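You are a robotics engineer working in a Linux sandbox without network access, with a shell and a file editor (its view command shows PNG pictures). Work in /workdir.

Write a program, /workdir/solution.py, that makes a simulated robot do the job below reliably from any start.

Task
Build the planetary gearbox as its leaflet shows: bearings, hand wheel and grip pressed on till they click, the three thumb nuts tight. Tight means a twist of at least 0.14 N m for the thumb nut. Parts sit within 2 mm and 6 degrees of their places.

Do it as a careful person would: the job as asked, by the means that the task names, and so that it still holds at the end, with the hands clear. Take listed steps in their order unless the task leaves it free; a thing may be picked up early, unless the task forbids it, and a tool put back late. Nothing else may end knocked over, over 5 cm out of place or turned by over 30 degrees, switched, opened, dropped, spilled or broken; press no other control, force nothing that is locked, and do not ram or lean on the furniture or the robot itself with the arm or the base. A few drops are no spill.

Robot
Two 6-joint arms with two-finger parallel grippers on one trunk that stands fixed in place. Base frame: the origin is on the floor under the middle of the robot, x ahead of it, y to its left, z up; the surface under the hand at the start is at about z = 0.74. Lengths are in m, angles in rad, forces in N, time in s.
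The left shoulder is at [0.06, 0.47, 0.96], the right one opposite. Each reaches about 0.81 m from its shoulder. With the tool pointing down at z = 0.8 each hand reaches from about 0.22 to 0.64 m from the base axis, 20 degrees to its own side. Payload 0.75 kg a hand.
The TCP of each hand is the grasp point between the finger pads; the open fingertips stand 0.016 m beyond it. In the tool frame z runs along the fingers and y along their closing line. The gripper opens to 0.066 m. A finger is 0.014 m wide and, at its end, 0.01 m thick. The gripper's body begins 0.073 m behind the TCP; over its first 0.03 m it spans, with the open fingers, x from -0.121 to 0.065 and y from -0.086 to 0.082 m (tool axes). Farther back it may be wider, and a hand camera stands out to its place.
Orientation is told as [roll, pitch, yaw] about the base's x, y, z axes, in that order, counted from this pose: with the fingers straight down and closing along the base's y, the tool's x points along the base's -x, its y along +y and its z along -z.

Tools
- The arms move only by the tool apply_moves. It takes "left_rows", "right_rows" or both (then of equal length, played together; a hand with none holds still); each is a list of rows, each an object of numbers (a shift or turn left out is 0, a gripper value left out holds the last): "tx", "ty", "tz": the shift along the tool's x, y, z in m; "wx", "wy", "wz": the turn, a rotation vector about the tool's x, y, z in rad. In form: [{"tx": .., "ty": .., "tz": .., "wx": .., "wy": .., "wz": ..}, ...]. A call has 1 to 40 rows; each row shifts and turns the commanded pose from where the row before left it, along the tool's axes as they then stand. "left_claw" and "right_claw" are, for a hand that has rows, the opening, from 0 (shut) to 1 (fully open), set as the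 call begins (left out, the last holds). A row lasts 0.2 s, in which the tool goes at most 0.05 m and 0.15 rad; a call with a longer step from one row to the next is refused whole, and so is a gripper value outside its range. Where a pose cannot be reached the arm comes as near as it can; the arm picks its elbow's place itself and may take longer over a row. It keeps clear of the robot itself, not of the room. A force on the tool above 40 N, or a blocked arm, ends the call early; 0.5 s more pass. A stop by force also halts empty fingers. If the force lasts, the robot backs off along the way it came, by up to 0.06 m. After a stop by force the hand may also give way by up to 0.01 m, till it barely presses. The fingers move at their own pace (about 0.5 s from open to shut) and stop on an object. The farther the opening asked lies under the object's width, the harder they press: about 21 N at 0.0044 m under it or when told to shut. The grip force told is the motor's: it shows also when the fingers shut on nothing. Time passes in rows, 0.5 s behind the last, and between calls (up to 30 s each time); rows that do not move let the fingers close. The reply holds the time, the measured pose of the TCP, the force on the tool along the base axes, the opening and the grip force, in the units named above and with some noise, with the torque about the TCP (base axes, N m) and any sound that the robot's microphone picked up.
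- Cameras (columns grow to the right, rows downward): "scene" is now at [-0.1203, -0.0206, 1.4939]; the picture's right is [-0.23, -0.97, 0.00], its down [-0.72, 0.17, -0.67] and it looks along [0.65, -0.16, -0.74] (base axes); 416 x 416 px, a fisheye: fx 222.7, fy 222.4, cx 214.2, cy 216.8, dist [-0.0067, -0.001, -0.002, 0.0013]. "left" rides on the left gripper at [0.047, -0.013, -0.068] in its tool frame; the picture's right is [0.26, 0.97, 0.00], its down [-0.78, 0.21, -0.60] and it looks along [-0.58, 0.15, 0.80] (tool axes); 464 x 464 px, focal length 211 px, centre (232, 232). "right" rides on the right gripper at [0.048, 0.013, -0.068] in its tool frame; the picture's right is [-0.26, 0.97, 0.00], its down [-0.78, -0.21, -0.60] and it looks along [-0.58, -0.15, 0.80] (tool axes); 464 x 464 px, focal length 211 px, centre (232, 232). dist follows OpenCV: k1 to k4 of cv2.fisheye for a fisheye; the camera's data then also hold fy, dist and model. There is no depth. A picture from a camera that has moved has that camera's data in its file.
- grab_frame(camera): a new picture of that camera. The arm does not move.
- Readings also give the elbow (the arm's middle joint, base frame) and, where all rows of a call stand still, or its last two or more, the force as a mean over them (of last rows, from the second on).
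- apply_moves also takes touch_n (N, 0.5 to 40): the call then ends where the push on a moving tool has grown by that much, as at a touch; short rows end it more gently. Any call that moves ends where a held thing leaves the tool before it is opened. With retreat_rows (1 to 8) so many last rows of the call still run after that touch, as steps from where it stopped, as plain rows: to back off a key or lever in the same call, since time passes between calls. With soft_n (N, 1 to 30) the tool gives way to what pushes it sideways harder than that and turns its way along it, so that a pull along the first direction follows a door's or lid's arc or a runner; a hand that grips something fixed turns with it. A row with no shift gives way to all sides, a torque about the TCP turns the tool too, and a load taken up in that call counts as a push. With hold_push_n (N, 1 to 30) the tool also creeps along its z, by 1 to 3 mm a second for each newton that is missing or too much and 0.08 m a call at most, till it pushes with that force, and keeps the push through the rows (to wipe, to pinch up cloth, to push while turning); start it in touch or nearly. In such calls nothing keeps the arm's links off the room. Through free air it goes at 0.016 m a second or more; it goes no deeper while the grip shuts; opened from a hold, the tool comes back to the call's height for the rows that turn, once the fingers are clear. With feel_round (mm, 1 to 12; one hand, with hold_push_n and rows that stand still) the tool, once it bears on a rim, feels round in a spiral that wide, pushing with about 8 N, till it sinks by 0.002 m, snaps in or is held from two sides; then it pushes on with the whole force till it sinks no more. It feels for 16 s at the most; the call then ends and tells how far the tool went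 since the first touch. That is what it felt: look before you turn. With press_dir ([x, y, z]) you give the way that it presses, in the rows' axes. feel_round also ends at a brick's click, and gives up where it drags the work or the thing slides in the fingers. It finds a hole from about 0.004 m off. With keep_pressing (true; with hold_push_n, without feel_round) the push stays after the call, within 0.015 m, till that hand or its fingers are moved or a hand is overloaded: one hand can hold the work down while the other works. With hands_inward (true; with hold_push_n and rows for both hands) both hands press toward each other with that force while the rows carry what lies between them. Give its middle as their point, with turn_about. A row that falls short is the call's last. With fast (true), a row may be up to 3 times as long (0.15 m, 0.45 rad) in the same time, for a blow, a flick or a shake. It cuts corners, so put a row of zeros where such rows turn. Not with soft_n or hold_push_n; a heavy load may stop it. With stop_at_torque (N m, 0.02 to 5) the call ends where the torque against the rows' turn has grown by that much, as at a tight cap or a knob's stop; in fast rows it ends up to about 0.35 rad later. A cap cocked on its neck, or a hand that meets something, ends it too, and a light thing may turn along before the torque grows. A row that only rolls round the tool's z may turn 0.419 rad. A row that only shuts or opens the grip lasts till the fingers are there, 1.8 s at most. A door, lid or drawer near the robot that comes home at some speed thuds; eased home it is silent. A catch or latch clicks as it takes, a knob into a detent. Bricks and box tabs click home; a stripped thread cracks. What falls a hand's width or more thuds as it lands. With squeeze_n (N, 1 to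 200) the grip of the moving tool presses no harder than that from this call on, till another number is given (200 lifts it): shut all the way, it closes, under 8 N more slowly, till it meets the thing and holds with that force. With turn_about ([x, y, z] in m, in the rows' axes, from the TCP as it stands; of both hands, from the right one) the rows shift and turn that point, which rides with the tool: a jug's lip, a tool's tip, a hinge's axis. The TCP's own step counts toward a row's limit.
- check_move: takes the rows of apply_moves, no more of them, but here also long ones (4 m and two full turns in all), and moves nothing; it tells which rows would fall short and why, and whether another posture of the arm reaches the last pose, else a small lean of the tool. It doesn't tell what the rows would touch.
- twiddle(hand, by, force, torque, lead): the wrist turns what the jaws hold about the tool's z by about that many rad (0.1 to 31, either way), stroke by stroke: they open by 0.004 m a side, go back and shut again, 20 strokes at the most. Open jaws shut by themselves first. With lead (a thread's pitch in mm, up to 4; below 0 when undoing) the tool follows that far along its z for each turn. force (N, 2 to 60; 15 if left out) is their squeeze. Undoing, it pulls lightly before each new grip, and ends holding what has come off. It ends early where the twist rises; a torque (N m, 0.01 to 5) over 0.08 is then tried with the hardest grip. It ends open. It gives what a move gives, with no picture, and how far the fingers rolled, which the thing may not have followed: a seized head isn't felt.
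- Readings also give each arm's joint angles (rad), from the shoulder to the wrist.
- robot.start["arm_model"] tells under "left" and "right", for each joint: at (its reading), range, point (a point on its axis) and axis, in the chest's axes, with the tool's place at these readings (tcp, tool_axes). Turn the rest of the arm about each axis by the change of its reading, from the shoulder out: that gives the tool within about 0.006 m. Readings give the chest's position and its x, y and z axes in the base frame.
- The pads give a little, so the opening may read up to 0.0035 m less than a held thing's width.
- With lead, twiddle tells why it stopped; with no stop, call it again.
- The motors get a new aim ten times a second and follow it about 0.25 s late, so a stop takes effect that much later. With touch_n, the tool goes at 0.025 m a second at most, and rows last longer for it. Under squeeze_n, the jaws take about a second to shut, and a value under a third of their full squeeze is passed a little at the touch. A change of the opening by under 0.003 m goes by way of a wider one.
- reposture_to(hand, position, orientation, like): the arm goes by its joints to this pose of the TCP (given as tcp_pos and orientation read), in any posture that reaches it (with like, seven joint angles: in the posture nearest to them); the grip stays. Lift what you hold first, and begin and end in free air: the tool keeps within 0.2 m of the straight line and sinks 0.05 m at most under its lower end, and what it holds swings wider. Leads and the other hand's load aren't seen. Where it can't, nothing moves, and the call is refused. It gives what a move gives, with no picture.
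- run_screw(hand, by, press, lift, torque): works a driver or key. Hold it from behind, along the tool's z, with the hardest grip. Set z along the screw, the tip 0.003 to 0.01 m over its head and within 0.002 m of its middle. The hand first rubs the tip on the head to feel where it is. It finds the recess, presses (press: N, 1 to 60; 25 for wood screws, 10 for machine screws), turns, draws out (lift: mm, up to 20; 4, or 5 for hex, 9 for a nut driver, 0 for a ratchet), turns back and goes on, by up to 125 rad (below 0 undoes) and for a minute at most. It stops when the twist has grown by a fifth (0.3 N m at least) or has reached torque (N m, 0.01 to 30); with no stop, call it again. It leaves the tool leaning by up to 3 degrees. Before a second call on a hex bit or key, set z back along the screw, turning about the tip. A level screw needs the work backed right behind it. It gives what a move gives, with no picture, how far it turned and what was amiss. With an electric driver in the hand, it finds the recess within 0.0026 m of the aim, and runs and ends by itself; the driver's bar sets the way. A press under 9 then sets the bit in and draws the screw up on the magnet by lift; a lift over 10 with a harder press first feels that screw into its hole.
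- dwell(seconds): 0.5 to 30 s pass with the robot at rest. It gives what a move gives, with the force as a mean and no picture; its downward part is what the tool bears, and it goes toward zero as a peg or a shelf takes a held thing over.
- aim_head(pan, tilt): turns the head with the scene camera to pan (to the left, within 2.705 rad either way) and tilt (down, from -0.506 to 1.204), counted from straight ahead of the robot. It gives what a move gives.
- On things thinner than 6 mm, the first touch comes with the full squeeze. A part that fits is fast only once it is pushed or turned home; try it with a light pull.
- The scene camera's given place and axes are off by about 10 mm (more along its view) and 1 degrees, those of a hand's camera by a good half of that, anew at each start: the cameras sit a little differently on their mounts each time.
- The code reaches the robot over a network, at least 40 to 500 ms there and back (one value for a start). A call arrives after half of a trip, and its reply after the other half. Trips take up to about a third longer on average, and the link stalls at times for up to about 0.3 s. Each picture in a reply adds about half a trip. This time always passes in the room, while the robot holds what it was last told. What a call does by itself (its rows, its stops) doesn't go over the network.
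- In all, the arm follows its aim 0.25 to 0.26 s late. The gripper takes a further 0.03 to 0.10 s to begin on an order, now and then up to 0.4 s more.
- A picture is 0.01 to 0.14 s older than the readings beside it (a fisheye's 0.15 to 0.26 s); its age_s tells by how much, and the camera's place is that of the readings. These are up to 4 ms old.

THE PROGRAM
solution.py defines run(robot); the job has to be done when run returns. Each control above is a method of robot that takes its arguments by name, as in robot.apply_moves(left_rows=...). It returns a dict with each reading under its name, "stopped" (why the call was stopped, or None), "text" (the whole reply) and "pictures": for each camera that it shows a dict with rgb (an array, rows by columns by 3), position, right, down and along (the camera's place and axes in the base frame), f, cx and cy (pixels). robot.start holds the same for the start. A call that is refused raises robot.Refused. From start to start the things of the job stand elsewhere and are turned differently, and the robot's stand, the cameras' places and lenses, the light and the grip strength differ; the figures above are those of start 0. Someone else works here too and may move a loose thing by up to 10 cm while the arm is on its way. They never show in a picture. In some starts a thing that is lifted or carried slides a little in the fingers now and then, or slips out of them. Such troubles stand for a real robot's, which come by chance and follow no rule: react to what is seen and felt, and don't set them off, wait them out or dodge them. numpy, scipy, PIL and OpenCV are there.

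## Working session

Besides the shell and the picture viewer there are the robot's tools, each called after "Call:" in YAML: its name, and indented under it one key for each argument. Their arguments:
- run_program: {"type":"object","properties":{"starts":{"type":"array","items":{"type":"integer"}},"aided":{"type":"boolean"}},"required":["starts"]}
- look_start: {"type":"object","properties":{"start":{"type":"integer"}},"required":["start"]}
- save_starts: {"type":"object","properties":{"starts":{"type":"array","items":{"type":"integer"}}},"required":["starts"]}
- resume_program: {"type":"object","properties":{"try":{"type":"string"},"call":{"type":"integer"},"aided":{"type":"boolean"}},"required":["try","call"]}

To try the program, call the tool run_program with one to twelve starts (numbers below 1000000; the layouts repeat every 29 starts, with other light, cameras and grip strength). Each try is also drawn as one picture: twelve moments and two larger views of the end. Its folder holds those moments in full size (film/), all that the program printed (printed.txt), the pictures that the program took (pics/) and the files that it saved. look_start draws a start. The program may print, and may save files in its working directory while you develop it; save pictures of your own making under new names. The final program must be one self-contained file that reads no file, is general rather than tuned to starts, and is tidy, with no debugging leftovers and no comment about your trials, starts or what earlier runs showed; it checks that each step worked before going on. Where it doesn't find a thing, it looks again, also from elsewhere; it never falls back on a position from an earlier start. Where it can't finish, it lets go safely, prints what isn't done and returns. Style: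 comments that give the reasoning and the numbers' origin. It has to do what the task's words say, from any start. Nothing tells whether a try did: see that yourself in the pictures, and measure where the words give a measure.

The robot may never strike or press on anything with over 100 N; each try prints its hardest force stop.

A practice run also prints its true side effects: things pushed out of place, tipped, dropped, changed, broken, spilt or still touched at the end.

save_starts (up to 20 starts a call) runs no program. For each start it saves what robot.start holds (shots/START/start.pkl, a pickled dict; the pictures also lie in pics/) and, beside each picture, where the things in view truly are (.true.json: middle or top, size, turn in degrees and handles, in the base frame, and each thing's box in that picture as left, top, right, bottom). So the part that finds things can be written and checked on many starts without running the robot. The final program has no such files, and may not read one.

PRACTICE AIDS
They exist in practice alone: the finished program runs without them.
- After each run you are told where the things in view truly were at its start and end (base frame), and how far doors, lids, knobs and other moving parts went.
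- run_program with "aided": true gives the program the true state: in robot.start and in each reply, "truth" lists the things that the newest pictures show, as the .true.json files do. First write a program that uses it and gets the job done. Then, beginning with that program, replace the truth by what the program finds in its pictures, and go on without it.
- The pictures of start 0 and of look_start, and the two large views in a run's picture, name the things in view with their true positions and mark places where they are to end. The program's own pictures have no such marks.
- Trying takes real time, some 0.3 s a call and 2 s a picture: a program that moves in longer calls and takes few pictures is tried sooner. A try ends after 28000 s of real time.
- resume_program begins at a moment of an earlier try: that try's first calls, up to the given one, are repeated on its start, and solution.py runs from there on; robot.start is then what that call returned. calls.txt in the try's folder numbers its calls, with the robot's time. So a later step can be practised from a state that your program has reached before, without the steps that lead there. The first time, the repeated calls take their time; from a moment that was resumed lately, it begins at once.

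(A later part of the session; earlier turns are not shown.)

```bash
cd /workdir; sed -n 268,312p src/h_job.py; cat src/f_plan.py
```

```text
        self.held = None
        self.arm.rise(0.04)

    def set_down(self, seat):
        arm, held = self.arm, self.held
        X = self.bench.setting(arm, held.kind, held.pose, self.bench.spots(held.kind, self.fitter(seat)))[1]
        if X is None:
            raise GiveUp(f"there is no place to set the {held.kind.name} down")
        arm.travel(raised(X, 0.03), TRAVEL)
        self.see_held(arm.look())
        arm.lower(arm.tool[2, 3] - lowest(held.kind, arm.tool @ held.pose) + MAT + 0.5 * MM)
        self.bench.loose.append(Part(held.kind, arm.tool @ held.pose, 1.0, 1.0))
        self.let_go()

    def fetch(self, seat):
        """Get a part into a hand that can take it to its seat; returns the tool's pose there."""
        for _ in range(5):
            if not self.held:
                part = self.find(seat)
                self.grasp(part, *self.plan(part, seat))
            cost, X = self.bench.placing(self.arm, seat, self.held.pose)
            if cost < np.inf:
                return X
            self.set_down(seat)
        raise Mishap(f"the {seat.kind.name} could not be brought into a hold that suits its seat")

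    # ------------------------------------------------------------ fitting

    def aligned(self, seat, X, twist=0.0):
        """The tool pose near X at which the held part is in its seat. A tilt under 2 degrees is within both the
        picture's error and the play on a post, and is left alone."""
        have, want = X @ self.held.pose, self.bench.place(seat)
        slant = np.cross(have[:3, 2], UP)
        spin = wrap(heading(want[:, 0]) - heading(have[:, 0]), seat.kind.period) if seat.kind.period else twist
        turned = nudge(have, np.r_[slant * (np.linalg.norm(slant) > 0.035) + UP * spin, want[:3, 3] - have[:3, 3]])
        return turned @ inv(self.held.pose)

    def offset(self, seat):
        """Where the held part is, counted from its seat."""
        return (self.arm.tool @ self.held.pose - self.bench.place(seat))[:3, 3]

    def line_up(self, seat, X):
        """Hover over the seat until the picture shows the part above it. The way down drifts outward by some
        0.6 mm, so the hand starts a little inward."""
        inward = np.r_[polar(0.4 * MM, heading(self.arm.shoulder - X[:3, 3])), 0]


# ---------------------------------------------------------------- what lies where, and how the hands get at it

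PAD = np.array([3.0, 0, 10]) * MM  # the middle of the patch with which the fingertips hold a thing
AXIS_PAD = np.array([0.0, 0, 10]) * MM  # a nut is held on the wrist's axis instead
SLACK = 14 * MM  # how much wider than a part the fingers open
MAT_SIZE = np.array([0.32, 0.70])
YAWS = np.arange(36) * np.pi / 18
PITCHES = np.arange(-11, 18) * 0.05  # farther either way, the gripper's body would come down on the table
BODY = np.array([(x, y, -73) for x in np.linspace(-121, 65, 13) for y in np.linspace(-86, 82, 12)]) * MM
FINGER = np.array([(x, y, 16 - back) for back in (0, 5, 11, 18, 26, 36, 48, 62)  # as seen, and at least 14 by 10
                   for x in np.linspace(min(-7, -0.7 - 0.361 * back), 9.3 + 0.167 * back, 4)
                   for y in np.linspace(0, max(10, 0.52 * back), 3)]) * MM


def finger_points(opening, tips=False):
    points = (FINGER[:12] if tips else FINGER) + [0, opening / 2, 0]
    return np.vstack([points, points * [1, -1, 1]])


def lowest(kind, X):
    """The height of a part's lowest point."""
    x, y, low, high, radius, _ = np.array(kind.shape.solids).T
    return min((carry(X, np.c_[x, y, z])[:, 2] - radius * np.sin(tilt(X))).min() for z in (low, high))


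def upright(X):
    return tilt(X) < 0.09


def lying(X):
    return 1 < tilt(X) < 2.4


def level(X, height):
    return shift(*X[:2, 3], height) @ turn(2, heading(X[:, 0]))


def lean(X):
    """How far a tool is from pointing straight down."""
    return np.pi - tilt(X)


def needed_pitch(arm, point):
    """The least pitch with which an arm can work at a point."""
    yaw = heading(point - arm.shoulder)
    return next((pitch for pitch in PITCHES[11:] if arm.works(hand_pose(point, yaw, pitch))), np.inf)


def span(kind, in_hand):
    """How wide a part is between the fingers."""
    slant = min(1.0, abs(in_hand[1, 2]))
    return kind.width * np.sqrt(1 - slant ** 2) + min(kind.height, 0.025) * slant


def cells(points):
    return tuple(np.clip(np.round((points[..., :2] - GROUND[0, 0]) / CELL), 0, np.array(GROUND.shape[:2]) - 1)
                 .astype(int).T)


class Bench:
    """The mat, the gearbox as far as it is built, and the loose parts."""

    def __init__(self):
        self.mat = self.region = self.base = None
        self.gearbox, self.fitted, self.loose = base_shape(), [], []
        self.mirages = []  # what looked like a part from afar, and did not from nearby
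        self.clutter = np.ones(GROUND.shape[:2], bool)  # where the ground is not known to be bare: pegs, above all
        self.spurned = []  # tool poses that have failed

    def lay_out(self, mat):
        """Parts may lie on the mat or beside it: between the table's edges, the wall and the leaflet."""
        x, y, _ = carry(inv(mat), np.dstack([GROUND, np.zeros(GROUND.shape[:2])])).transpose(2, 0, 1)
        self.mat, self.region = mat, (x > -0.2) & (x < 0.245) & (y > -0.58) & (y < 0.5)

    def add(self, seat):
        """Bearings and the carrier have no play on the base, so their edges help to follow it."""
        self.fitted.append(seat)
        self.gearbox.join(seat.kind.shape, seat.pose, edges=seat.kind in (BEARING, CARRIER))

    def place(self, seat):
        return self.base @ seat.pose

    def inside(self, points):
        """How far within the mat's outline points are."""
        return (MAT_SIZE / 2 - np.abs(carry(inv(self.mat), points)[..., :2])).min(-1)

    def floor(self, points, margin=0.0):
        return np.where(self.inside(points) > -margin, MAT, TABLE)

    def settle(self, kind, X):
        """The pose lowered onto the ground: a level part on what is under its middle, another under its low side."""
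        point = X[:3, 3] + kind.radius * X[2, 2] * np.r_[X[:2, 2], 0] / max(np.sin(tilt(X)), 0.1)
        return raised(X, self.floor(point) + kind.perch * upright(X) - lowest(kind, X))

    def grounded(self, kind, X, picture):
        """A fitted pose, with its distance from the camera put right: a blurred outline that is a third of a pixel
        off makes a small part seem 2 mm farther, while the arm knows the ground's height to about 1.5 mm."""
        middle = carry(X, UP * min(kind.height, 0.016) / 2)
        height = middle[2] + (self.settle(kind, X) - X)[2, 3]
        astride = self.outward(kind, middle) is not None and not upright(X)
        return slid(X, picture.camera[:3, 3], middle, UP, height, 0.6 * (kind.radius < 0.015) * (not astride))

    def remove(self, part):
        """Strike a part off the loose ones, and whatever was thought to lie in its place."""
        self.loose = [other for other in self.loose if not part.overlaps(other)]

    def discard(self, part):
        self.loose = [other for other in self.loose if other is not part]
        self.mirages.append(part)

    def outward(self, kind, point):
        """The way off the mat, if a part there may be astride its edge."""
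        local = carry(inv(self.mat), np.r_[point[:2], 0])[:2]
        over = np.abs(local) - MAT_SIZE / 2
        if -8 * MM < over.max() < kind.radius + 6 * MM:
            return heading(self.mat[:2, over.argmax()] * np.sign(local[over.argmax()]))
        return None

    def attitudes(self, kind, point, coarse=False):
        """The poses in which a part may rest about a point: level, leaning off the mat's edge, or fallen over."""
        leans, outward = [(0.0, 0.0)], self.outward(kind, point)
        if outward is not None:  # the mat is 8 mm thick, and the part rests on it with at least its radius
            steepest = 0.9 if kind is NUT else min(0.9, 0.009 / kind.radius)
            leans += [(steepest * share, outward) for share in ((0.8,) if coarse else (0.3, 0.5, 0.7, 0.85, 1))]
        for fall in kind.falls:
            leans += [(fall, yaw) for yaw in (YAWS[:1] if fall == HEAD else YAWS[::4 if coarse else 1])]
        spins = {CARRIER: YAWS[:24] / 2, WHEEL: YAWS[:1 if coarse else 36]}.get(kind, [0])
        centre = UP * min(kind.height, 0.016) / 2
        return [self.settle(kind, shift(*point[:2]) @ turn(2, yaw) @ turn(1, slope) @ turn(2, spin) @ shift(*-centre))
                for slope, yaw in leans for spin in spins]

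    def things(self, point, reach, but=None):
        """The shapes and poses of what surely stands within reach of a point."""
        sure = [part for part in self.loose if part is not but and part.score > 0.7]
        return [(shape, X) for shape, X, size in [(self.gearbox, self.base, 0.075)]
                + [(part.kind.shape, part.pose, max(part.kind.radius, part.kind.height)) for part in sure]
                if np.hypot(*(X[:2, 3] - point[:2])) < reach + size]

    def room(self, X, opening, but=None):
        """The hand's clearance. The body is far from the TCP, where errors are larger, and keeps 4 mm more."""
        fingers, body = carry(X, finger_points(opening)), carry(X, BODY)
        room = min(0.02, (body[:, 2] - self.floor(body)).min() - 4 * MM)
        for points, reach, spare in ((fingers, 0.07, 0), (body[body[:, 2] < MAT + 0.12], 0.18, 4 * MM)):
            for shape, Y in self.things(X[:3, 3], reach, but) if len(points) else ():
                room = min(room, shape.distance(carry(inv(Y), points)).min() - spare)
        return room

    def trespass(self, X):
        """How far the gripper's body reaches toward what borders on the table. Counted from the mat's middle, a wall
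        stands 0.6 m to the left, and the leaflet leans back from about 0.23 m behind; 0.03 m are kept from both."""
        x, y, z = carry(inv(self.mat) @ X, BODY).T
        return np.maximum(np.where(np.abs(y) < 0.36, x - 0.2 - 0.33 * z, -1), 3 * (y - 0.57)).max()

    def cost(self, arm, X, opening, but=None):
        """How awkward a pose is, in rad of pitch; infinite if it will not do."""
        if not arm.works(X):
            return np.inf
        room, q = self.room(X, opening, but), arm.inverse(X)
        if room < -1.5 * MM:  # the points on the fingers overstate them by more than that
            return np.inf
        failed = sum(np.linalg.norm(gap(X, Y) / ([0.4] * 3 + [0.02] * 3)) < 1 for Y in self.spurned)
        return (0.5 * lean(X) + 60 * max(0, 6 * MM - room) + 0.05 * abs(q[5]) + 0.1 * abs(q[3]) + 0.5 * failed
                + 0.45 * max(0, 1 - q[2]) + 3 * max(0, q[1] - 1.14) + 20 * max(0, self.trespass(X)))

    def grasps(self, arm, part, pitch, cramped):
        """The (cost, tool pose, opening) of each way to take a part at that pitch, the best first. The pads go to
        the handle, or as near as keeps the fingertips off the ground and above the part's foot. Where it is cramped,
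        the fingers open less, and may take the part askew or off their middle."""
        found, kind = [], part.kind
        pad = AXIS_PAD if kind is NUT else PAD
        for point, yaw, askew in handles(part):
            for aside in (0, -4 * MM, 4 * MM)[:3 if cramped else 1]:
                X = hand_pose(point, yaw, pitch) @ shift(*-pad) @ shift(x=aside)
                if askew > (0.6 if cramped else 0.2) or not arm.reaches(X):
                    continue
                opening = min(FULL_OPENING, span(kind, inv(X) @ part.pose) + SLACK / (1 + cramped))
                tips = carry(X, finger_points(opening, tips=True))
                ground = np.maximum(self.floor(tips, 2 * MM * (not cramped)), part.pose[2, 3] * upright(part.pose))
                X = raised(X, max(0.0, (ground + 1.5 * MM - tips[:, 2]).max()))
                depth = point[2] - carry(X, finger_points(0, tips=True))[:, 2].min() - 2 * MM * lying(part.pose)
                if depth > -1 * MM:
                    found.append((self.cost(arm, X, opening, part) + 100 * max(0, 2.5 * MM - depth) + 2 * askew
                                  + 50 * abs(aside) + self.clutter[cells(tips)].mean() * (kind is not SUN), X, opening))
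        return sorted((grasp for grasp in found if grasp[0] < np.inf), key=lambda grasp: grasp[0])

    def placing(self, arm, seat, in_hand):
        """The cost and the tool pose of the best way to bring a part that is held so to its seat."""
        kind = seat.kind
        poses = [self.place(seat) @ turn(2, spin) @ inv(in_hand)
                 for spin in (np.arange(0, 6.28, kind.period) if kind.period else YAWS)]
        if lean(poses[0]) > seat.steepest:
            return np.inf, None
        return min(((self.cost(arm, raised(X, seat.release), kind.width + SLACK) + 2 * lean(X) * (kind is NUT), X)
                    for X in poses), key=lambda placing: placing[0])

    def spots(self, kind, arm):
        """Bare places on the mat, each with the pitch that an arm needs there; the handiest first."""
        free = cv2.distanceTransform((~self.clutter).view(np.uint8), cv2.DIST_L2, 3)[::10, ::10].ravel() * CELL
        points = np.c_[GROUND[::10, ::10].reshape(-1, 2), np.full(len(free), MAT)]
        free = np.minimum(free, self.inside(points))
        for shape, X in self.things(self.mat[:3, 3], 1):
            free = np.minimum(free, shape.distance(carry(inv(X), points + UP * 5 * MM)) - 8 * MM)
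        free -= kind.radius
        far = np.linalg.norm((points - arm.shoulder)[:, :2], axis=1)
        cost = 10 * np.maximum(0, far - 0.57) + 10 * np.maximum(0, 0.03 - free) + 0.5 * np.abs(far - 0.5)
        return [(cost[k], points[k]) for k in np.argsort(cost) if free[k] > 8 * MM]

    def setting(self, arm, kind, in_hand, spots):
        """The cost and the tool pose of the best way to set a held part down on one of the spots."""
        cost, pitch = righting(kind, in_hand)
        best, tried = (np.inf, None), 0
        for spot_cost, spot in spots:
            if tried > 8 or cost + spot_cost > best[0]:
                break
            poses = []
            for yaw in YAWS[::3]:
                X = hand_pose(spot, yaw, pitch)
                X = shift(*(spot - carry(X @ in_hand, UP * min(kind.height, 0.016) / 2))[:2]) @ X
                tips = carry(X, finger_points(0, tips=True))[:, 2].min()
                poses.append(raised(X, MAT - min(lowest(kind, X @ in_hand), tips)))
            costs = [self.cost(arm, X, span(kind, in_hand) + SLACK) + cost + spot_cost for X in poses]
            tried += min(costs) < np.inf
            if min(costs) < best[0]:
                best = min(costs), poses[np.argmin(costs)]
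        return best


def righting(kind, in_hand):
    """The hand's pitch at which a held part is best set down, and what is still amiss with it then. It rights
    itself from 0.3 rad; one that cannot be brought so far in one go is laid on its side."""
    tilts = np.array([tilt(hand_pose(UP, 0, pitch) @ in_hand) for pitch in PITCHES])
    if kind in (SPACER, BEARING):  # either end will do
        tilts = np.minimum(tilts, np.pi - tilts)
    costs = np.where(tilts < 0.35, 3 * tilts, 2 + 3 * np.abs(tilts - SIDE)) + 0.5 * np.abs(PITCHES)
    return costs.min(), PITCHES[costs.argmin()]


def handles(part):
    """The points at which the fingers may take a part, each with the hand's yaw and how far that is askew."""
    kind, X = part.kind, part.pose
    if kind is RING:  # by the rim, teeth and all
        frames = [X @ turn(2, yaw) @ shift(y=side * 0.0612) for yaw in YAWS[::2] for side in (-1, 1)]
        return [(carry(frame, UP * kind.level), heading(frame[:, 0]), 0) for frame in frames]
    if kind is CARRIER:  # by an arm, between hub and eye
        frames = [X @ turn(2, k * kind.period) @ shift(x=0.022) for k in range(3)]
        return [(carry(frame, UP * kind.level), heading(frame[:, 0]) + flip + askew, abs(askew))
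                for frame in frames for flip in (0, np.pi) for askew in (0, -0.18, 0.18, -0.4, 0.4)]
    slants = np.abs(np.sin(tilt(X)) * np.sin(YAWS))  # across the axis, or else by the ends
    return [(carry(X, UP * kind.level), heading(X[:, 2]) + yaw, min(slant, np.sqrt(1 - slant ** 2)))
            for yaw, slant in zip(YAWS, slants)]


def gripped(part, X):
    """A part's pose in a tool at X once the pads have drawn it into their middle and set it square."""
    in_hand, kind = inv(X) @ part.pose, part.kind
    handle = min((carry(inv(X), point) for point, *_ in handles(part)), key=lambda point: np.linalg.norm(point - PAD))
    axis = in_hand[:3, 2]
    lines = [axis, handle - carry(in_hand, UP * kind.level)] if kind is CARRIER else [axis]
    square = [line * ([1, 0, 1] if abs(axis[1]) < 0.7 else [0, 1, 0]) for line in lines]
    spin = Rotation.align_vectors(square, lines, [1, 1000][:len(lines)])[0].as_rotvec()
    return righted(kind, nudge(shift(*handle * [1, 0, 1]), np.r_[spin, 0, 0, 0]) @ shift(*-handle) @ in_hand)


def righted(kind, in_hand):
    """A spacer or a bearing is the same either way up: count it from the end that points along the fingers."""
    if kind in (SPACER, BEARING) and in_hand[2, 2] > 0:
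        return in_hand @ shift(z=kind.height) @ turn(0, np.pi)
    return in_hand
```

```bash
cd /workdir; cat src/g_find.py; cat harness.py; cat lg.py; cat tt.py; cat ed.py; cat D.py
```

```text
# ---------------------------------------------------------------- finding the mat and the parts

TABLE_TINT = np.array([0.09, -0.06, 0.12])  # the grey table beside the tan mat, as tint() tells them


def find_mat(shots, base):
    """The rectangle that holds the most of the colour that lies round the base."""
    out = np.linalg.norm(GROUND - base[:2, 3], axis=2)
    votes, views = np.zeros(out.shape), np.full(out.shape, 0.1)
    for group in shots:  # each camera has its own colour cast
        maps = (overhead(arm.picture(*shot), MAT) for arm, *shot in group)
        maps = [(logs[..., 0] - logs[..., 2], seen) for logs, seen in maps]
        tan = np.median(np.concatenate([warm[seen & (out > 0.085) & (out < 0.105)] for warm, seen in maps]))
        for warm, seen in maps:
            votes += seen * np.clip(1 + 2 * (warm - tan) / (TABLE_TINT[2] - TABLE_TINT[1]), -1, 1)
            views += seen
    found, offsets = [], np.dstack(np.mgrid[-70:71, -130:131]) * 2 * CELL
    for yaw in np.arange(-0.2, 0.2, 0.006):
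        inside = (np.abs(offsets @ turn(2, yaw)[:2, :2]) < MAT_SIZE / 2).all(2)
        score = correlate((votes / views)[::2, ::2], inside / inside.sum())
        found.append((score.max(), yaw, GROUND[::2, ::2][np.unravel_index(score.argmax(), score.shape)]))
    _, yaw, middle = max(found, key=lambda rectangle: rectangle[0])
    return shift(*middle, MAT) @ turn(2, yaw)


class Survey:
    """A picture laid on the plane of the parts' middles and sorted by colour."""

    HEIGHT = MAT + 6 * MM

    def __init__(self, picture, bench):
        self.eye, self.bench = picture.camera[:3, 3], bench
        logs, seen = overhead(picture, self.HEIGHT)
        below = self.onto(np.dstack([GROUND, np.full(seen.shape, self.HEIGHT)]), MAT)
        self.inside = bench.inside(np.dstack([below, np.zeros(seen.shape)]))
        self.seen = seen & bench.region & ~self.paint(bench.gearbox, bench.base, 4 * MM)
        ground = self.seen & (self.inside > -0.03)
        tints = tint(logs)
        plain = tints - (self.inside < 0)[..., None] * TABLE_TINT
        usual = np.median(plain[ground][::5], axis=0) if ground.any() else np.zeros(3)
        # The light falls unevenly, so brightness counts from the middle value within 45 mm.
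        coarse = np.where(self.seen, plain[..., 0] - usual[0], 0)[::4, ::4]
        local = cv2.medianBlur(np.clip(128 + 100 * coarse, 78, 178).astype(np.uint8), 15) / 100 - 1.28
        light = plain[..., 0] - usual[0] - cv2.resize(local, seen.shape[::-1])
        _, red, blue = (tints - usual).transpose(2, 0, 1)
        on_mat = self.inside > 3 * MM
        grey = (np.abs(red + 0.06) < 0.12) & (np.abs(blue - 0.11) < 0.12) & (blue - red > 0.11 * on_mat)
        seal = ((red > 0.17) & (blue > -0.1)).astype(np.uint8)
        # Each limit lies about midway between the part's colour and the nearest other, as the pictures show them.
        masks = {
            "gold": (blue < -0.3) | (blue < -0.1) & (light > 0.35),
            "red": (red > 0.45) & (blue > -0.15),
            "seal": cv2.dilate(cv2.morphologyEx(seal, cv2.MORPH_CLOSE, np.ones((9, 9))), np.ones((3, 3))) > 0,
            "teal": (red < -0.35) & (blue < -0.55 * red),
            "blue": (red < -0.12) & (blue > 0.28) & (blue > -0.55 * red),
            "black": (light < np.where(on_mat, np.where(grey, -0.2, -0.6), -0.35)) & (blue > -0.1) & (red < 0.25) & (red > -0.25),
            "white": grey & ((light > 0.2) | on_mat & (light > -0.15))}
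        self.masks = {colour: mask & self.seen for colour, mask in masks.items()}

    def onto(self, points, height):
        """Where the rays to these points meet a level plane."""
        return self.eye[:2] + (points - self.eye)[..., :2] * (height - self.eye[2]) / (points - self.eye)[..., 2:]

    def paint(self, shape, X, margin=0.0, corner=(0, 0), size=GROUND.shape[:2]):
        """The cells that a shape at X covers, in a window of the plane."""
        def fill(circles, value):
            cells = (self.onto(carry(X, circles), self.HEIGHT) - GROUND[0, 0]) / CELL - corner
            cv2.fillConvexPoly(mask, cv2.convexHull(np.round(8 * cells[:, ::-1]).astype(np.int32)), value, shift=3)

        mask, circle = np.zeros(size, np.uint8), np.c_[polar(1, YAWS[::2]), np.zeros(18)]
        for x, y, low, high, radius, bore in shape.solids:
            fill(np.vstack([circle * (radius + margin - CELL / 2) + [x, y, z] for z in (low, high)]), 1)
            if shape is RING.shape:  # only the ring's bore is wide enough to show the ground
                fill(circle * bore + [x, y, (low + high) / 2], 0)
        return mask > 0

    def match(self, kind, X, reach):
        """Slide a part's silhouette by up to that many cells: its colour should fill it and end at it. Returns the
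        best agreement (1 at most), the pose there, and the share of the silhouette that the picture shows."""
        half = int((kind.radius + 0.8 * kind.height) / CELL) + 6
        middle = np.round((self.onto(X[:3, 3], self.HEIGHT) - GROUND[0, 0]) / CELL).astype(int)
        body = self.paint(kind.shape, X, corner=middle - half, size=(2 * half + 1,) * 2)
        out = cv2.distanceTransform((~body).view(np.uint8), cv2.DIST_L2, 3)
        band = (out > 1.5) & (out < 5.5)
        window = np.float32([[1, 0, half + reach - middle[1]], [0, 1, half + reach - middle[0]]])
        colour, seen = (cv2.warpAffine(mask.view(np.uint8), window, (2 * (half + reach) + 1,) * 2, flags=0)
                        for mask in (self.masks[kind.colour], self.seen))
        kernel = body / (body.sum() + 1) - 1.5 * band / (band.sum() + 1)
        score = cv2.matchTemplate(np.where(seen, colour, 0.3).astype(np.float32), kernel.astype(np.float32), cv2.TM_CCORR)
        i, j = np.unravel_index(score.argmax(), score.shape)
        shown = (seen[i:i + len(body), j:j + len(body)] * body).sum() / (body.sum() + 1)
        return score[i, j], shift((i - reach) * CELL, (j - reach) * CELL) @ X, shown

    def patches(self, kind):
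        """The middles of the few patches of a kind's colour that are most nearly of its size."""
        cells = int((kind.radius + 0.016) / (2 * CELL))
        out = np.hypot(*np.mgrid[-cells:cells + 1, -cells:cells + 1]) * 2 * CELL - kind.radius
        disc, band = out < 0, (out > 6 * MM) & (out < 15 * MM)
        mask = cv2.blur(self.masks[kind.colour].astype(np.float32), (3, 3))[::2, ::2]
        score = correlate(mask, disc / disc.sum() - 1.5 * band / band.sum())
        for _ in range(kind.count + 3):
            point = GROUND[::2, ::2][np.unravel_index(score.argmax(), score.shape)]
            if score.max() < (0.1 if kind.radius > 0.04 else 0.25):  # ring and carrier fill a third of their disc
                break
            score[np.square(GROUND[::2, ::2] - point).sum(2) < (kind.radius + 8 * MM) ** 2] = 0
            yield point

    def parts(self, kinds):
        """The parts that the picture seems to show."""
        found = []
        for kind in kinds:
            for point in self.patches(kind):
                tries = [self.match(kind, X, 4 + int(kind.radius / 0.005))
                         for X in self.bench.attitudes(kind, point, coarse=True)]
                score, X, _ = max(tries, key=lambda guess: guess[0] - 0.05 * (tilt(guess[1]) > 1))
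                score, X, _ = self.match(kind, self.bench.settle(kind, X), 3)
                found.append(Part(kind, X, score, np.linalg.norm(X[:3, 3] - self.eye)))
        return found


def note(picture, bench):
    """Bring the loose parts and the bare ground up to date with a picture; the nearer picture counts."""
    survey, fitted = Survey(picture, bench), [seat.kind for seat in bench.fitted]
    parts = survey.parts([kind for kind in KINDS if fitted.count(kind) < kind.count])
    for part in bench.loose:
        score, X, shown = survey.match(part.kind, part.pose, 8)
        distance = np.linalg.norm(X[:3, 3] - survey.eye)
        if shown > 0.9 and (distance < part.distance + 0.02 or score < 0.1 and distance < 0.3):
            part = Part(part.kind, X, score, distance)
        parts.append(part)
    bench.loose = []
    for part in sorted(parts, key=lambda part: -part.score):
        # Bits of a large part look like small ones, so a doubtful small part leaves room for a larger.
        taken = [other for other in bench.loose if other.score > 0.8 or other.kind.radius >= part.kind.radius]
        taken += [mirage for mirage in bench.mirages if mirage.kind is part.kind and part.score < 0.8]
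        wanted = part.score > 0.35 and sum(other.kind is part.kind for other in bench.loose) < part.kind.count + 3
        if wanted and not any(part.overlaps(other) for other in taken):
            bench.loose.append(part)
    near = survey.seen & (np.square(GROUND - survey.eye[:2]).sum(2) < 0.22 ** 2)
    clutter = cv2.morphologyEx(np.any(list(survey.masks.values()), 0).view(np.uint8), cv2.MORPH_OPEN, np.ones((2, 2)))
    for part in bench.loose:
        if part.score > 0.7:
            clutter[survey.paint(part.kind.shape, part.pose, 3 * MM)] = 0
    bench.clutter[near] = clutter[near]


def locate(picture, part, bench):
    """Fit a part that lies within 6 mm of where it was thought to be, however it rests."""
    kind, others = part.kind, bench.things(part.middle, 0.06, part)
    poses, fits = bench.attitudes(kind, part.middle), []
    for low, high in ((-1, 0.01), (0.01, 1), (1, 3), (3, 4)):  # level, leaning, on its side, on its head
        group = [X for X in poses if low < tilt(X) <= high]
        for X in picture.search(kind.shape, group, lattice(6 * MM, 1 * MM, LEVEL), 3, others) if group else ():
            sway = 0.08 if high == 1 else 0.01
            trust = weights(sway, sway, 0.1, 3 * MM, 3 * MM, 2 * MM + kind.perch)
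            fits.append(picture.fit(kind.shape, bench.settle(kind, X), trust, (4, 3, 2, 2), others))
    # Parts mostly stand level, so a picture has to speak clearly for anything else.
    return max(fits, key=lambda fit: fit.support * (1 - 0.1 * (tilt(fit.pose) > 0.09) - 0.1 * (tilt(fit.pose) > 2.6)))
"""Development wrapper: runs src/*.py with a log (out.txt) and the fits drawn later by ovl.py (fits.pkl)."""
import os
os.environ['OMP_NUM_THREADS']='1'; os.environ['OPENBLAS_NUM_THREADS']='1'
from dev import *
import dev,sys,resource
cv2.setNumThreads(1)
TK={'sun gear':SUN,'planet gear':PLANET,'ball bearing':BEARING,'ring gear':RING,'spacer':SPACER,'three-armed carrier':CARRIER,'thumb nut':NUT,'hand wheel':WHEEL,'crank grip':GRIP}
mm=lambda v:(np.asarray(v)*1e3).round(1)
class S: n=0; t=0; truth=None; fits=[]; job=None; pic=None; depth=0; trace=[]; tn=0; limit=1e9; cam=None; ctx={}; wall=time.time()
def log(*a): print('%4d %6.1f'%(S.n,S.t),' '*S.depth,*a)
_call=Link.call
def call(s,name,**k):
    r=_call(s,name,**k); S.n+=1; S.t=r.get('time',S.t)
    if r.get('truth'): S.truth=r['truth']; S.tn=S.n
    S.trace.append((name,{a:b for a,b in k.items() if 'rows' not in a},{a:b for a,b in r.items() if a not in('pictures','arm_model','text')}))
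    if name=='grab_frame': S.pic=(S.n,k['camera'])
    extra=[l for l in r['text'].split('\n') if not l.startswith(('left_','right_','time','chest','head ','stops so','left joints','right joints','stopped in'))]
    if name!='grab_frame' and (r['stopped'] or extra): log('!',(r['stopped'] or '').replace('; the commanded pose is now the measured one','').replace('stopped in ','')[:90],str(extra)[:200])
    return r
Link.call=call
def true(kind,p):
    if not S.truth or S.tn!=S.n: return ''
    t=min([t for t in S.truth if TK.get(t['name']) is kind],key=lambda t:np.linalg.norm(np.array(t['centre'])-p),default=None)
    if t is None or np.linalg.norm(np.subtract(t['centre'],p))>.06: return 'T(-)'
    b=[u for u in S.truth if u['name']=='gearbox base']
    rel=np.subtract(t['centre'],b[0]['centre']) if b else [9,9,9]; r=np.hypot(*rel[:2])*1e3
    return 'T(%d,%d %sf%.0f y%d t%d)'%(*mm(t['centre'][:2]),'r%.0f '%r if r<90 else '',(t['centre'][2]-t['size'][2]/2-MAT)*1e3,t['yaw'],t['tilt'])
def keep(tag,picture,name,fit): S.fits.append((S.pic,tag,picture.camera,name,fit.pose,fit.share))
_look=Arm.look
def look(a):
    p=_look(a); j=S.job; b=j.bench
    S.ctx[S.n]=dict(side=a.side,camera=p.camera,mount=a.mount,tool=a.tool,width=a.width,base=b.base,mat=b.mat,held=j.held and (j.held.kind.name,j.held.pose),fitted=[(q.kind.name,q.pose) for q in b.fitted],loose=[(q.kind.name,q.pose,q.score) for q in b.loose]); return p
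Arm.look=look
def wrapm(name,after=None,before=None,owner=None):
    owner=owner or Job; f=getattr(owner,name)
    def g(*a,**k):
        if before: log(name,before(*a,**k)); S.depth+=1
        c=time.process_time()
        try: r=f(*a,**k)
        finally:
            if before: S.depth-=1
        if after:
            m=after(r,*a,**k); c=time.process_time()-c
            if m is not None: log(name,'>',m,'cpu%.1f'%c if c>3 else '')
        return r
    setattr(owner,name,g)
deg=lambda x:round(float(np.degrees(x)),1)
def a_held(f,j,p,first=False): keep('held',p,j.held.kind.name,f); X=j.arm.tool@j.held.pose; return '%s t%.1f f%.1f sh%.2f %s%s'%(mm(j.held.pose[:3,3]),deg(tilt(X)),(X[2,3]-MAT)*1e3,f.share,'w%.1f '%(j.arm.width*1e3)*first,true(j.held.kind,X[:3,3]))
def a_base(f,j,p):
    keep('base',p,'base',f); d=gap(j.bench.base,getattr(S,'B',j.bench.base)); S.B=j.bench.base
    return '%s %.1f sh%.2f'%(mm(d[3:]),deg(d[2]),f.share) if f.share<.55 or np.linalg.norm(d[3:])>.003 or abs(d[2])>.03 else None
def a_loose(f,j,p,part): keep('loose',p,part.kind.name,f); return '%s t%.0f sh%.2f'%(mm(part.pose[:3,3]),deg(tilt(f.pose)),f.share)
def a_locate(f,p,part,b): keep('locate',p,part.kind.name,f); return '%s t%.0f sh%.2f sc%.2f %s'%(mm(f.pose[:3,3]),deg(tilt(f.pose)),f.share,part.score,true(part.kind,part.middle))
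def a_sight(f,j,p,seat): keep('sight',p,seat.kind.name,f); return '%s t%.1f y%.0f sh%.2f %s'%(mm((f.pose-j.bench.place(seat))[:3,3]),deg(tilt(f.pose)),deg(heading(f.pose[:,0])),f.share,true(seat.kind,f.pose[:3,3]))
wrapm('see_held',a_held); wrapm('see_base',a_base); wrapm('see_loose',a_loose); wrapm('locate',a_locate,owner=dev); wrapm('sight',a_sight)
def b_build(j,s):
    dump()
    if S.t>S.limit: raise GiveUp('time limit')
    return '=========== %s  cpu %.0f rss %d wall %.0f'%(s.kind.name,time.process_time(),resource.getrusage(0).ru_maxrss//1024,time.time()-S.wall)
wrapm('build',None,b_build)
wrapm('plan',lambda r,j,p,s:'%s lean%.2f z%.1f'%(r[0].side,lean(r[1]),(r[1][2,3]-MAT)*1e3))
wrapm('line_up',lambda r,j,s,X:'%s lean%.2f q2 %.2f'%(mm(j.offset(s)),lean(r),j.arm.joints[2]))
wrapm('passes',lambda r,j,s,h,p,f,l:'%s gate%.0f %s F%+.1f'%(r,h*1e3,mm(j.offset(s)),j.arm.push-f))
wrapm('twist',lambda r,j,a:'%.2f %s'%(r,[t[2][j.arm.side+'_ft_torque'][2] for t in S.trace[max(i for i,t in enumerate(S.trace) if t[1].get("squeeze_n")==200)+1:]]))
for m in('set_down','recover','search'): wrapm(m,None,lambda *a:'')
wrapm('tamp',lambda r,j,s,p,f:'%d N felt %.1f'%(f,r*1e3))
wrapm('take_bearings',lambda r,j:'base %s %.0f, %d loose: %s'%(mm(j.bench.base[:2,3]),deg(heading(j.bench.base[:,0])),len(j.bench.loose),' '.join('%s:%s'%(k.name[:4],','.join('%d'%min(99,p.score*100) for p in j.bench.loose if p.kind is k)) for k in KINDS)))
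def probe(j,tag):
    a=j.arm; T=a.link.reply[a.side+'_ft_torque'][2]; Fz=a.link.reply[a.side+'_ft_force'][2]; a.look()
    log(tag,'z%.1f'%((a.tool[2,3]-MAT)*1e3),'q5 %.2f'%a.joints[5],'w%.1f'%(a.width*1e3),'Tz',T,'Fz',Fz,true(NUT,a.tool[:3,3]),[(*mm(t['centre'][:2]).astype(int).tolist(),t['yaw']) for t in S.truth or [] if t['name']=='gearbox base'])
Job.probe=probe
_init=Job.__init__
def init(j,robot): S.job=j; _init(j,robot)
Job.__init__=init
def dump(): pickle.dump((S.fits,S.trace),open('fits.pkl','wb')); pickle.dump(S.ctx,open('ctx.pkl','wb'))
def main(robot,seats=None):
    st=dict(robot.start); st['pictures']={k:{a:b for a,b in v.items() if a!='rgb'} for k,v in st['pictures'].items()}; pickle.dump(st,open('start.pkl','wb'))
    sys.stdout=open('out.txt','w',buffering=1)
    if seats: dev.leaflet=seats
    try: dev.run(robot)
    except Exception: print(traceback.format_exc()[-1500:])
    log('end cpu %.0f wall %.0f'%(time.process_time(),time.time()-S.wall)); dump(); sys.stdout=sys.__stdout__
"""compact view of a run's log: lg.py RUN_startN [from-to]"""
import sys,re
a,b=(map(int,sys.argv[2].split('-')) if len(sys.argv)>2 else (0,1e9))
full=len(sys.argv)>3
for l in open(f'runs/{sys.argv[1]}/out.txt'):
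    l=l.rstrip(); m=re.match(r'\s*(\d+)\s+([\d.]+)\s+(.*)',l)
    if not m: print(l[:150]); continue
    n=int(m[1]); t=m[3]
    if not a<=n<=b: continue
    sh=re.search(r'sh([\d.]+)',t); sh=float(sh[1]) if sh else 1
    tt=re.search(r' t(\d+)\)',t); tt=int(tt[1]) if tt else 0
    if not full:
        if t.startswith(('see_loose','see_base','locate')) and sh>.5: continue
        if t.startswith('see_held') and sh>.55 and tt<6 : continue
        if t.startswith('take_b'): t=t[:150]
    t=t.replace('=========== ','= ').replace('the force on the tool passed its limit','FORCE').replace("it sank and bears again, or is held from two sides ['the ",'sank ').replace(' tool went since the first touch','').replace(' > ',' ')
    t=re.sub(r'  cpu.*','  t%d'%float(m[2]),t); t=re.sub(r' +',' ',t)
    print(n,t[:150])
import pickle,sys,numpy as np
np.set_printoptions(precision=3,suppress=True,linewidth=220)
fits,tr=pickle.load(open(f'runs/{sys.argv[1]}/fits.pkl','rb')); side=sys.argv[2]
for a in sys.argv[3:]:
    lo,hi=(list(map(int,a.split('-')))*2)[:2]
    for n in range(lo,hi+1):
        name,k,r=tr[n-1]
        if name=='grab_frame': continue
        q=r.get(side+'_joint angles')
        print(n,name[:8],r.get('time'),{a:b for a,b in k.items() if a not in('position','orientation','like','press_dir')},np.array(r[side+'_tcp_pos'])*1e3,np.array(r[side+'_orientation']),'F',r[side+'_ft_force'],'T',r[side+'_ft_torque'],'w',r[side+'_grip_width'],np.array(q)[[0,1,3,4,5,6]] if q else '',(r['stopped'] or '')[:30])
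def sub(f,a,b):
    s=open(f).read(); assert s.count(a)==1,(f,a,s.count(a)); open(f,'w').write(s.replace(a,b))
def between(f,a,b,new):
    s=open(f).read(); i=s.index(a); j=s.index(b,i); open(f,'w').write(s[:i]+new+s[j:])
A,B,C,D,E,F,G,H=['/workdir/src/'+x for x in('a_geom.py','b_arm.py','c_vision.py','d_shapes.py','e_calib.py','f_plan.py','g_find.py','h_job.py')]
from exp2 import *
class Fake:
    def __init__(s,side,c): 
        s.a=Arm.__new__(Arm); Chain.__init__(s.a,side); s.a.side=side; s.a.offsets,s.a.sag,s.a.mount=c
def load(n,run='019'):
    shots,trace,T,cal=pickle.load(open(f'/workdir/runs/{run}_start{n}/log.pkl','rb')); A={k:Fake(k,c).a for k,c in zip(('left','right'),cal)}
    for s in shots: s['arm']=A[s['side']]; s['pic']=lambda s=s:s['arm'].picture(s['rgb'],s['q'],s['width'])
    return shots,T,A
NS=[1,3,4,5,6,9,10,12,14,15,17,19]
def sheet(ims,cols,name='a'):
    ims=list(ims)
    while len(ims)%cols: ims.append(ims[0]*0)
    cv2.imwrite(f'/workdir/v/{name}.png',np.vstack([np.hstack(ims[r:r+cols]) for r in range(0,len(ims),cols)])[...,::-1])
def crop(rgb,uv,h,S,gam=.8):
    M=np.array([[S/2/h,0,S/2-.5-uv[0]*S/2/h],[0,S/2/h,S/2-.5-uv[1]*S/2/h]]); return cv2.warpAffine((255*(rgb/255.)**gam).astype(np.uint8),M,(S,S),flags=cv2.INTER_CUBIC),M
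def dots(im,M,uv,c=(0,255,0)):
    for u,v in np.atleast_2d(uv)@M[:,:2].T+M[:,2]:
        if abs(u)<3000 and abs(v)<3000: cv2.circle(im,(int(u*16),int(v*16)),10,c,-1,16,4)
def label(im,t): im=np.ascontiguousarray(im[::-1,::-1]); cv2.putText(im,t,(2,11),0,.4,(0,255,255),1); return im

_P={}
def pic_file(d,n,trace):
    if d not in _P: _P[d]=dict(zip([i+1 for i,t in enumerate(trace) if t[0]=='grab_frame'],sorted((f for f in glob.glob(f'runs/{d}/pics/*.png') if '/000_' not in f),key=lambda f:int(f.split('/')[-1].split('_')[0]))))
    return _P[d][n]
def replay(d,n,cache={}):
    """the picture of call n, and a bench as it then was"""
    if d not in cache: cache[d]=pickle.load(open(f'runs/{d}/fits.pkl','rb')),pickle.load(open(f'runs/{d}/ctx.pkl','rb'))
    (fits,trace),ctx=cache[d]; C=ctx[n]; SH={k.name:k for k in KINDS}; b=Bench(); b.base=C['base']; b.lay_out(C['mat'])
    for nm,X in C['fitted']: b.add(Part(SH[nm],X))
    b.loose=[Part(SH[nm],X,s) for nm,X,s in C['loose']]
    p=Picture(cv2.imread(pic_file(d,n,trace))[...,::-1].copy(),C['camera'],finger_mask(C['mount'],C['width']))
    return p,b,C,[f for f in fits if f[0][0]==n],trace[n-1][2].get('truth')
```

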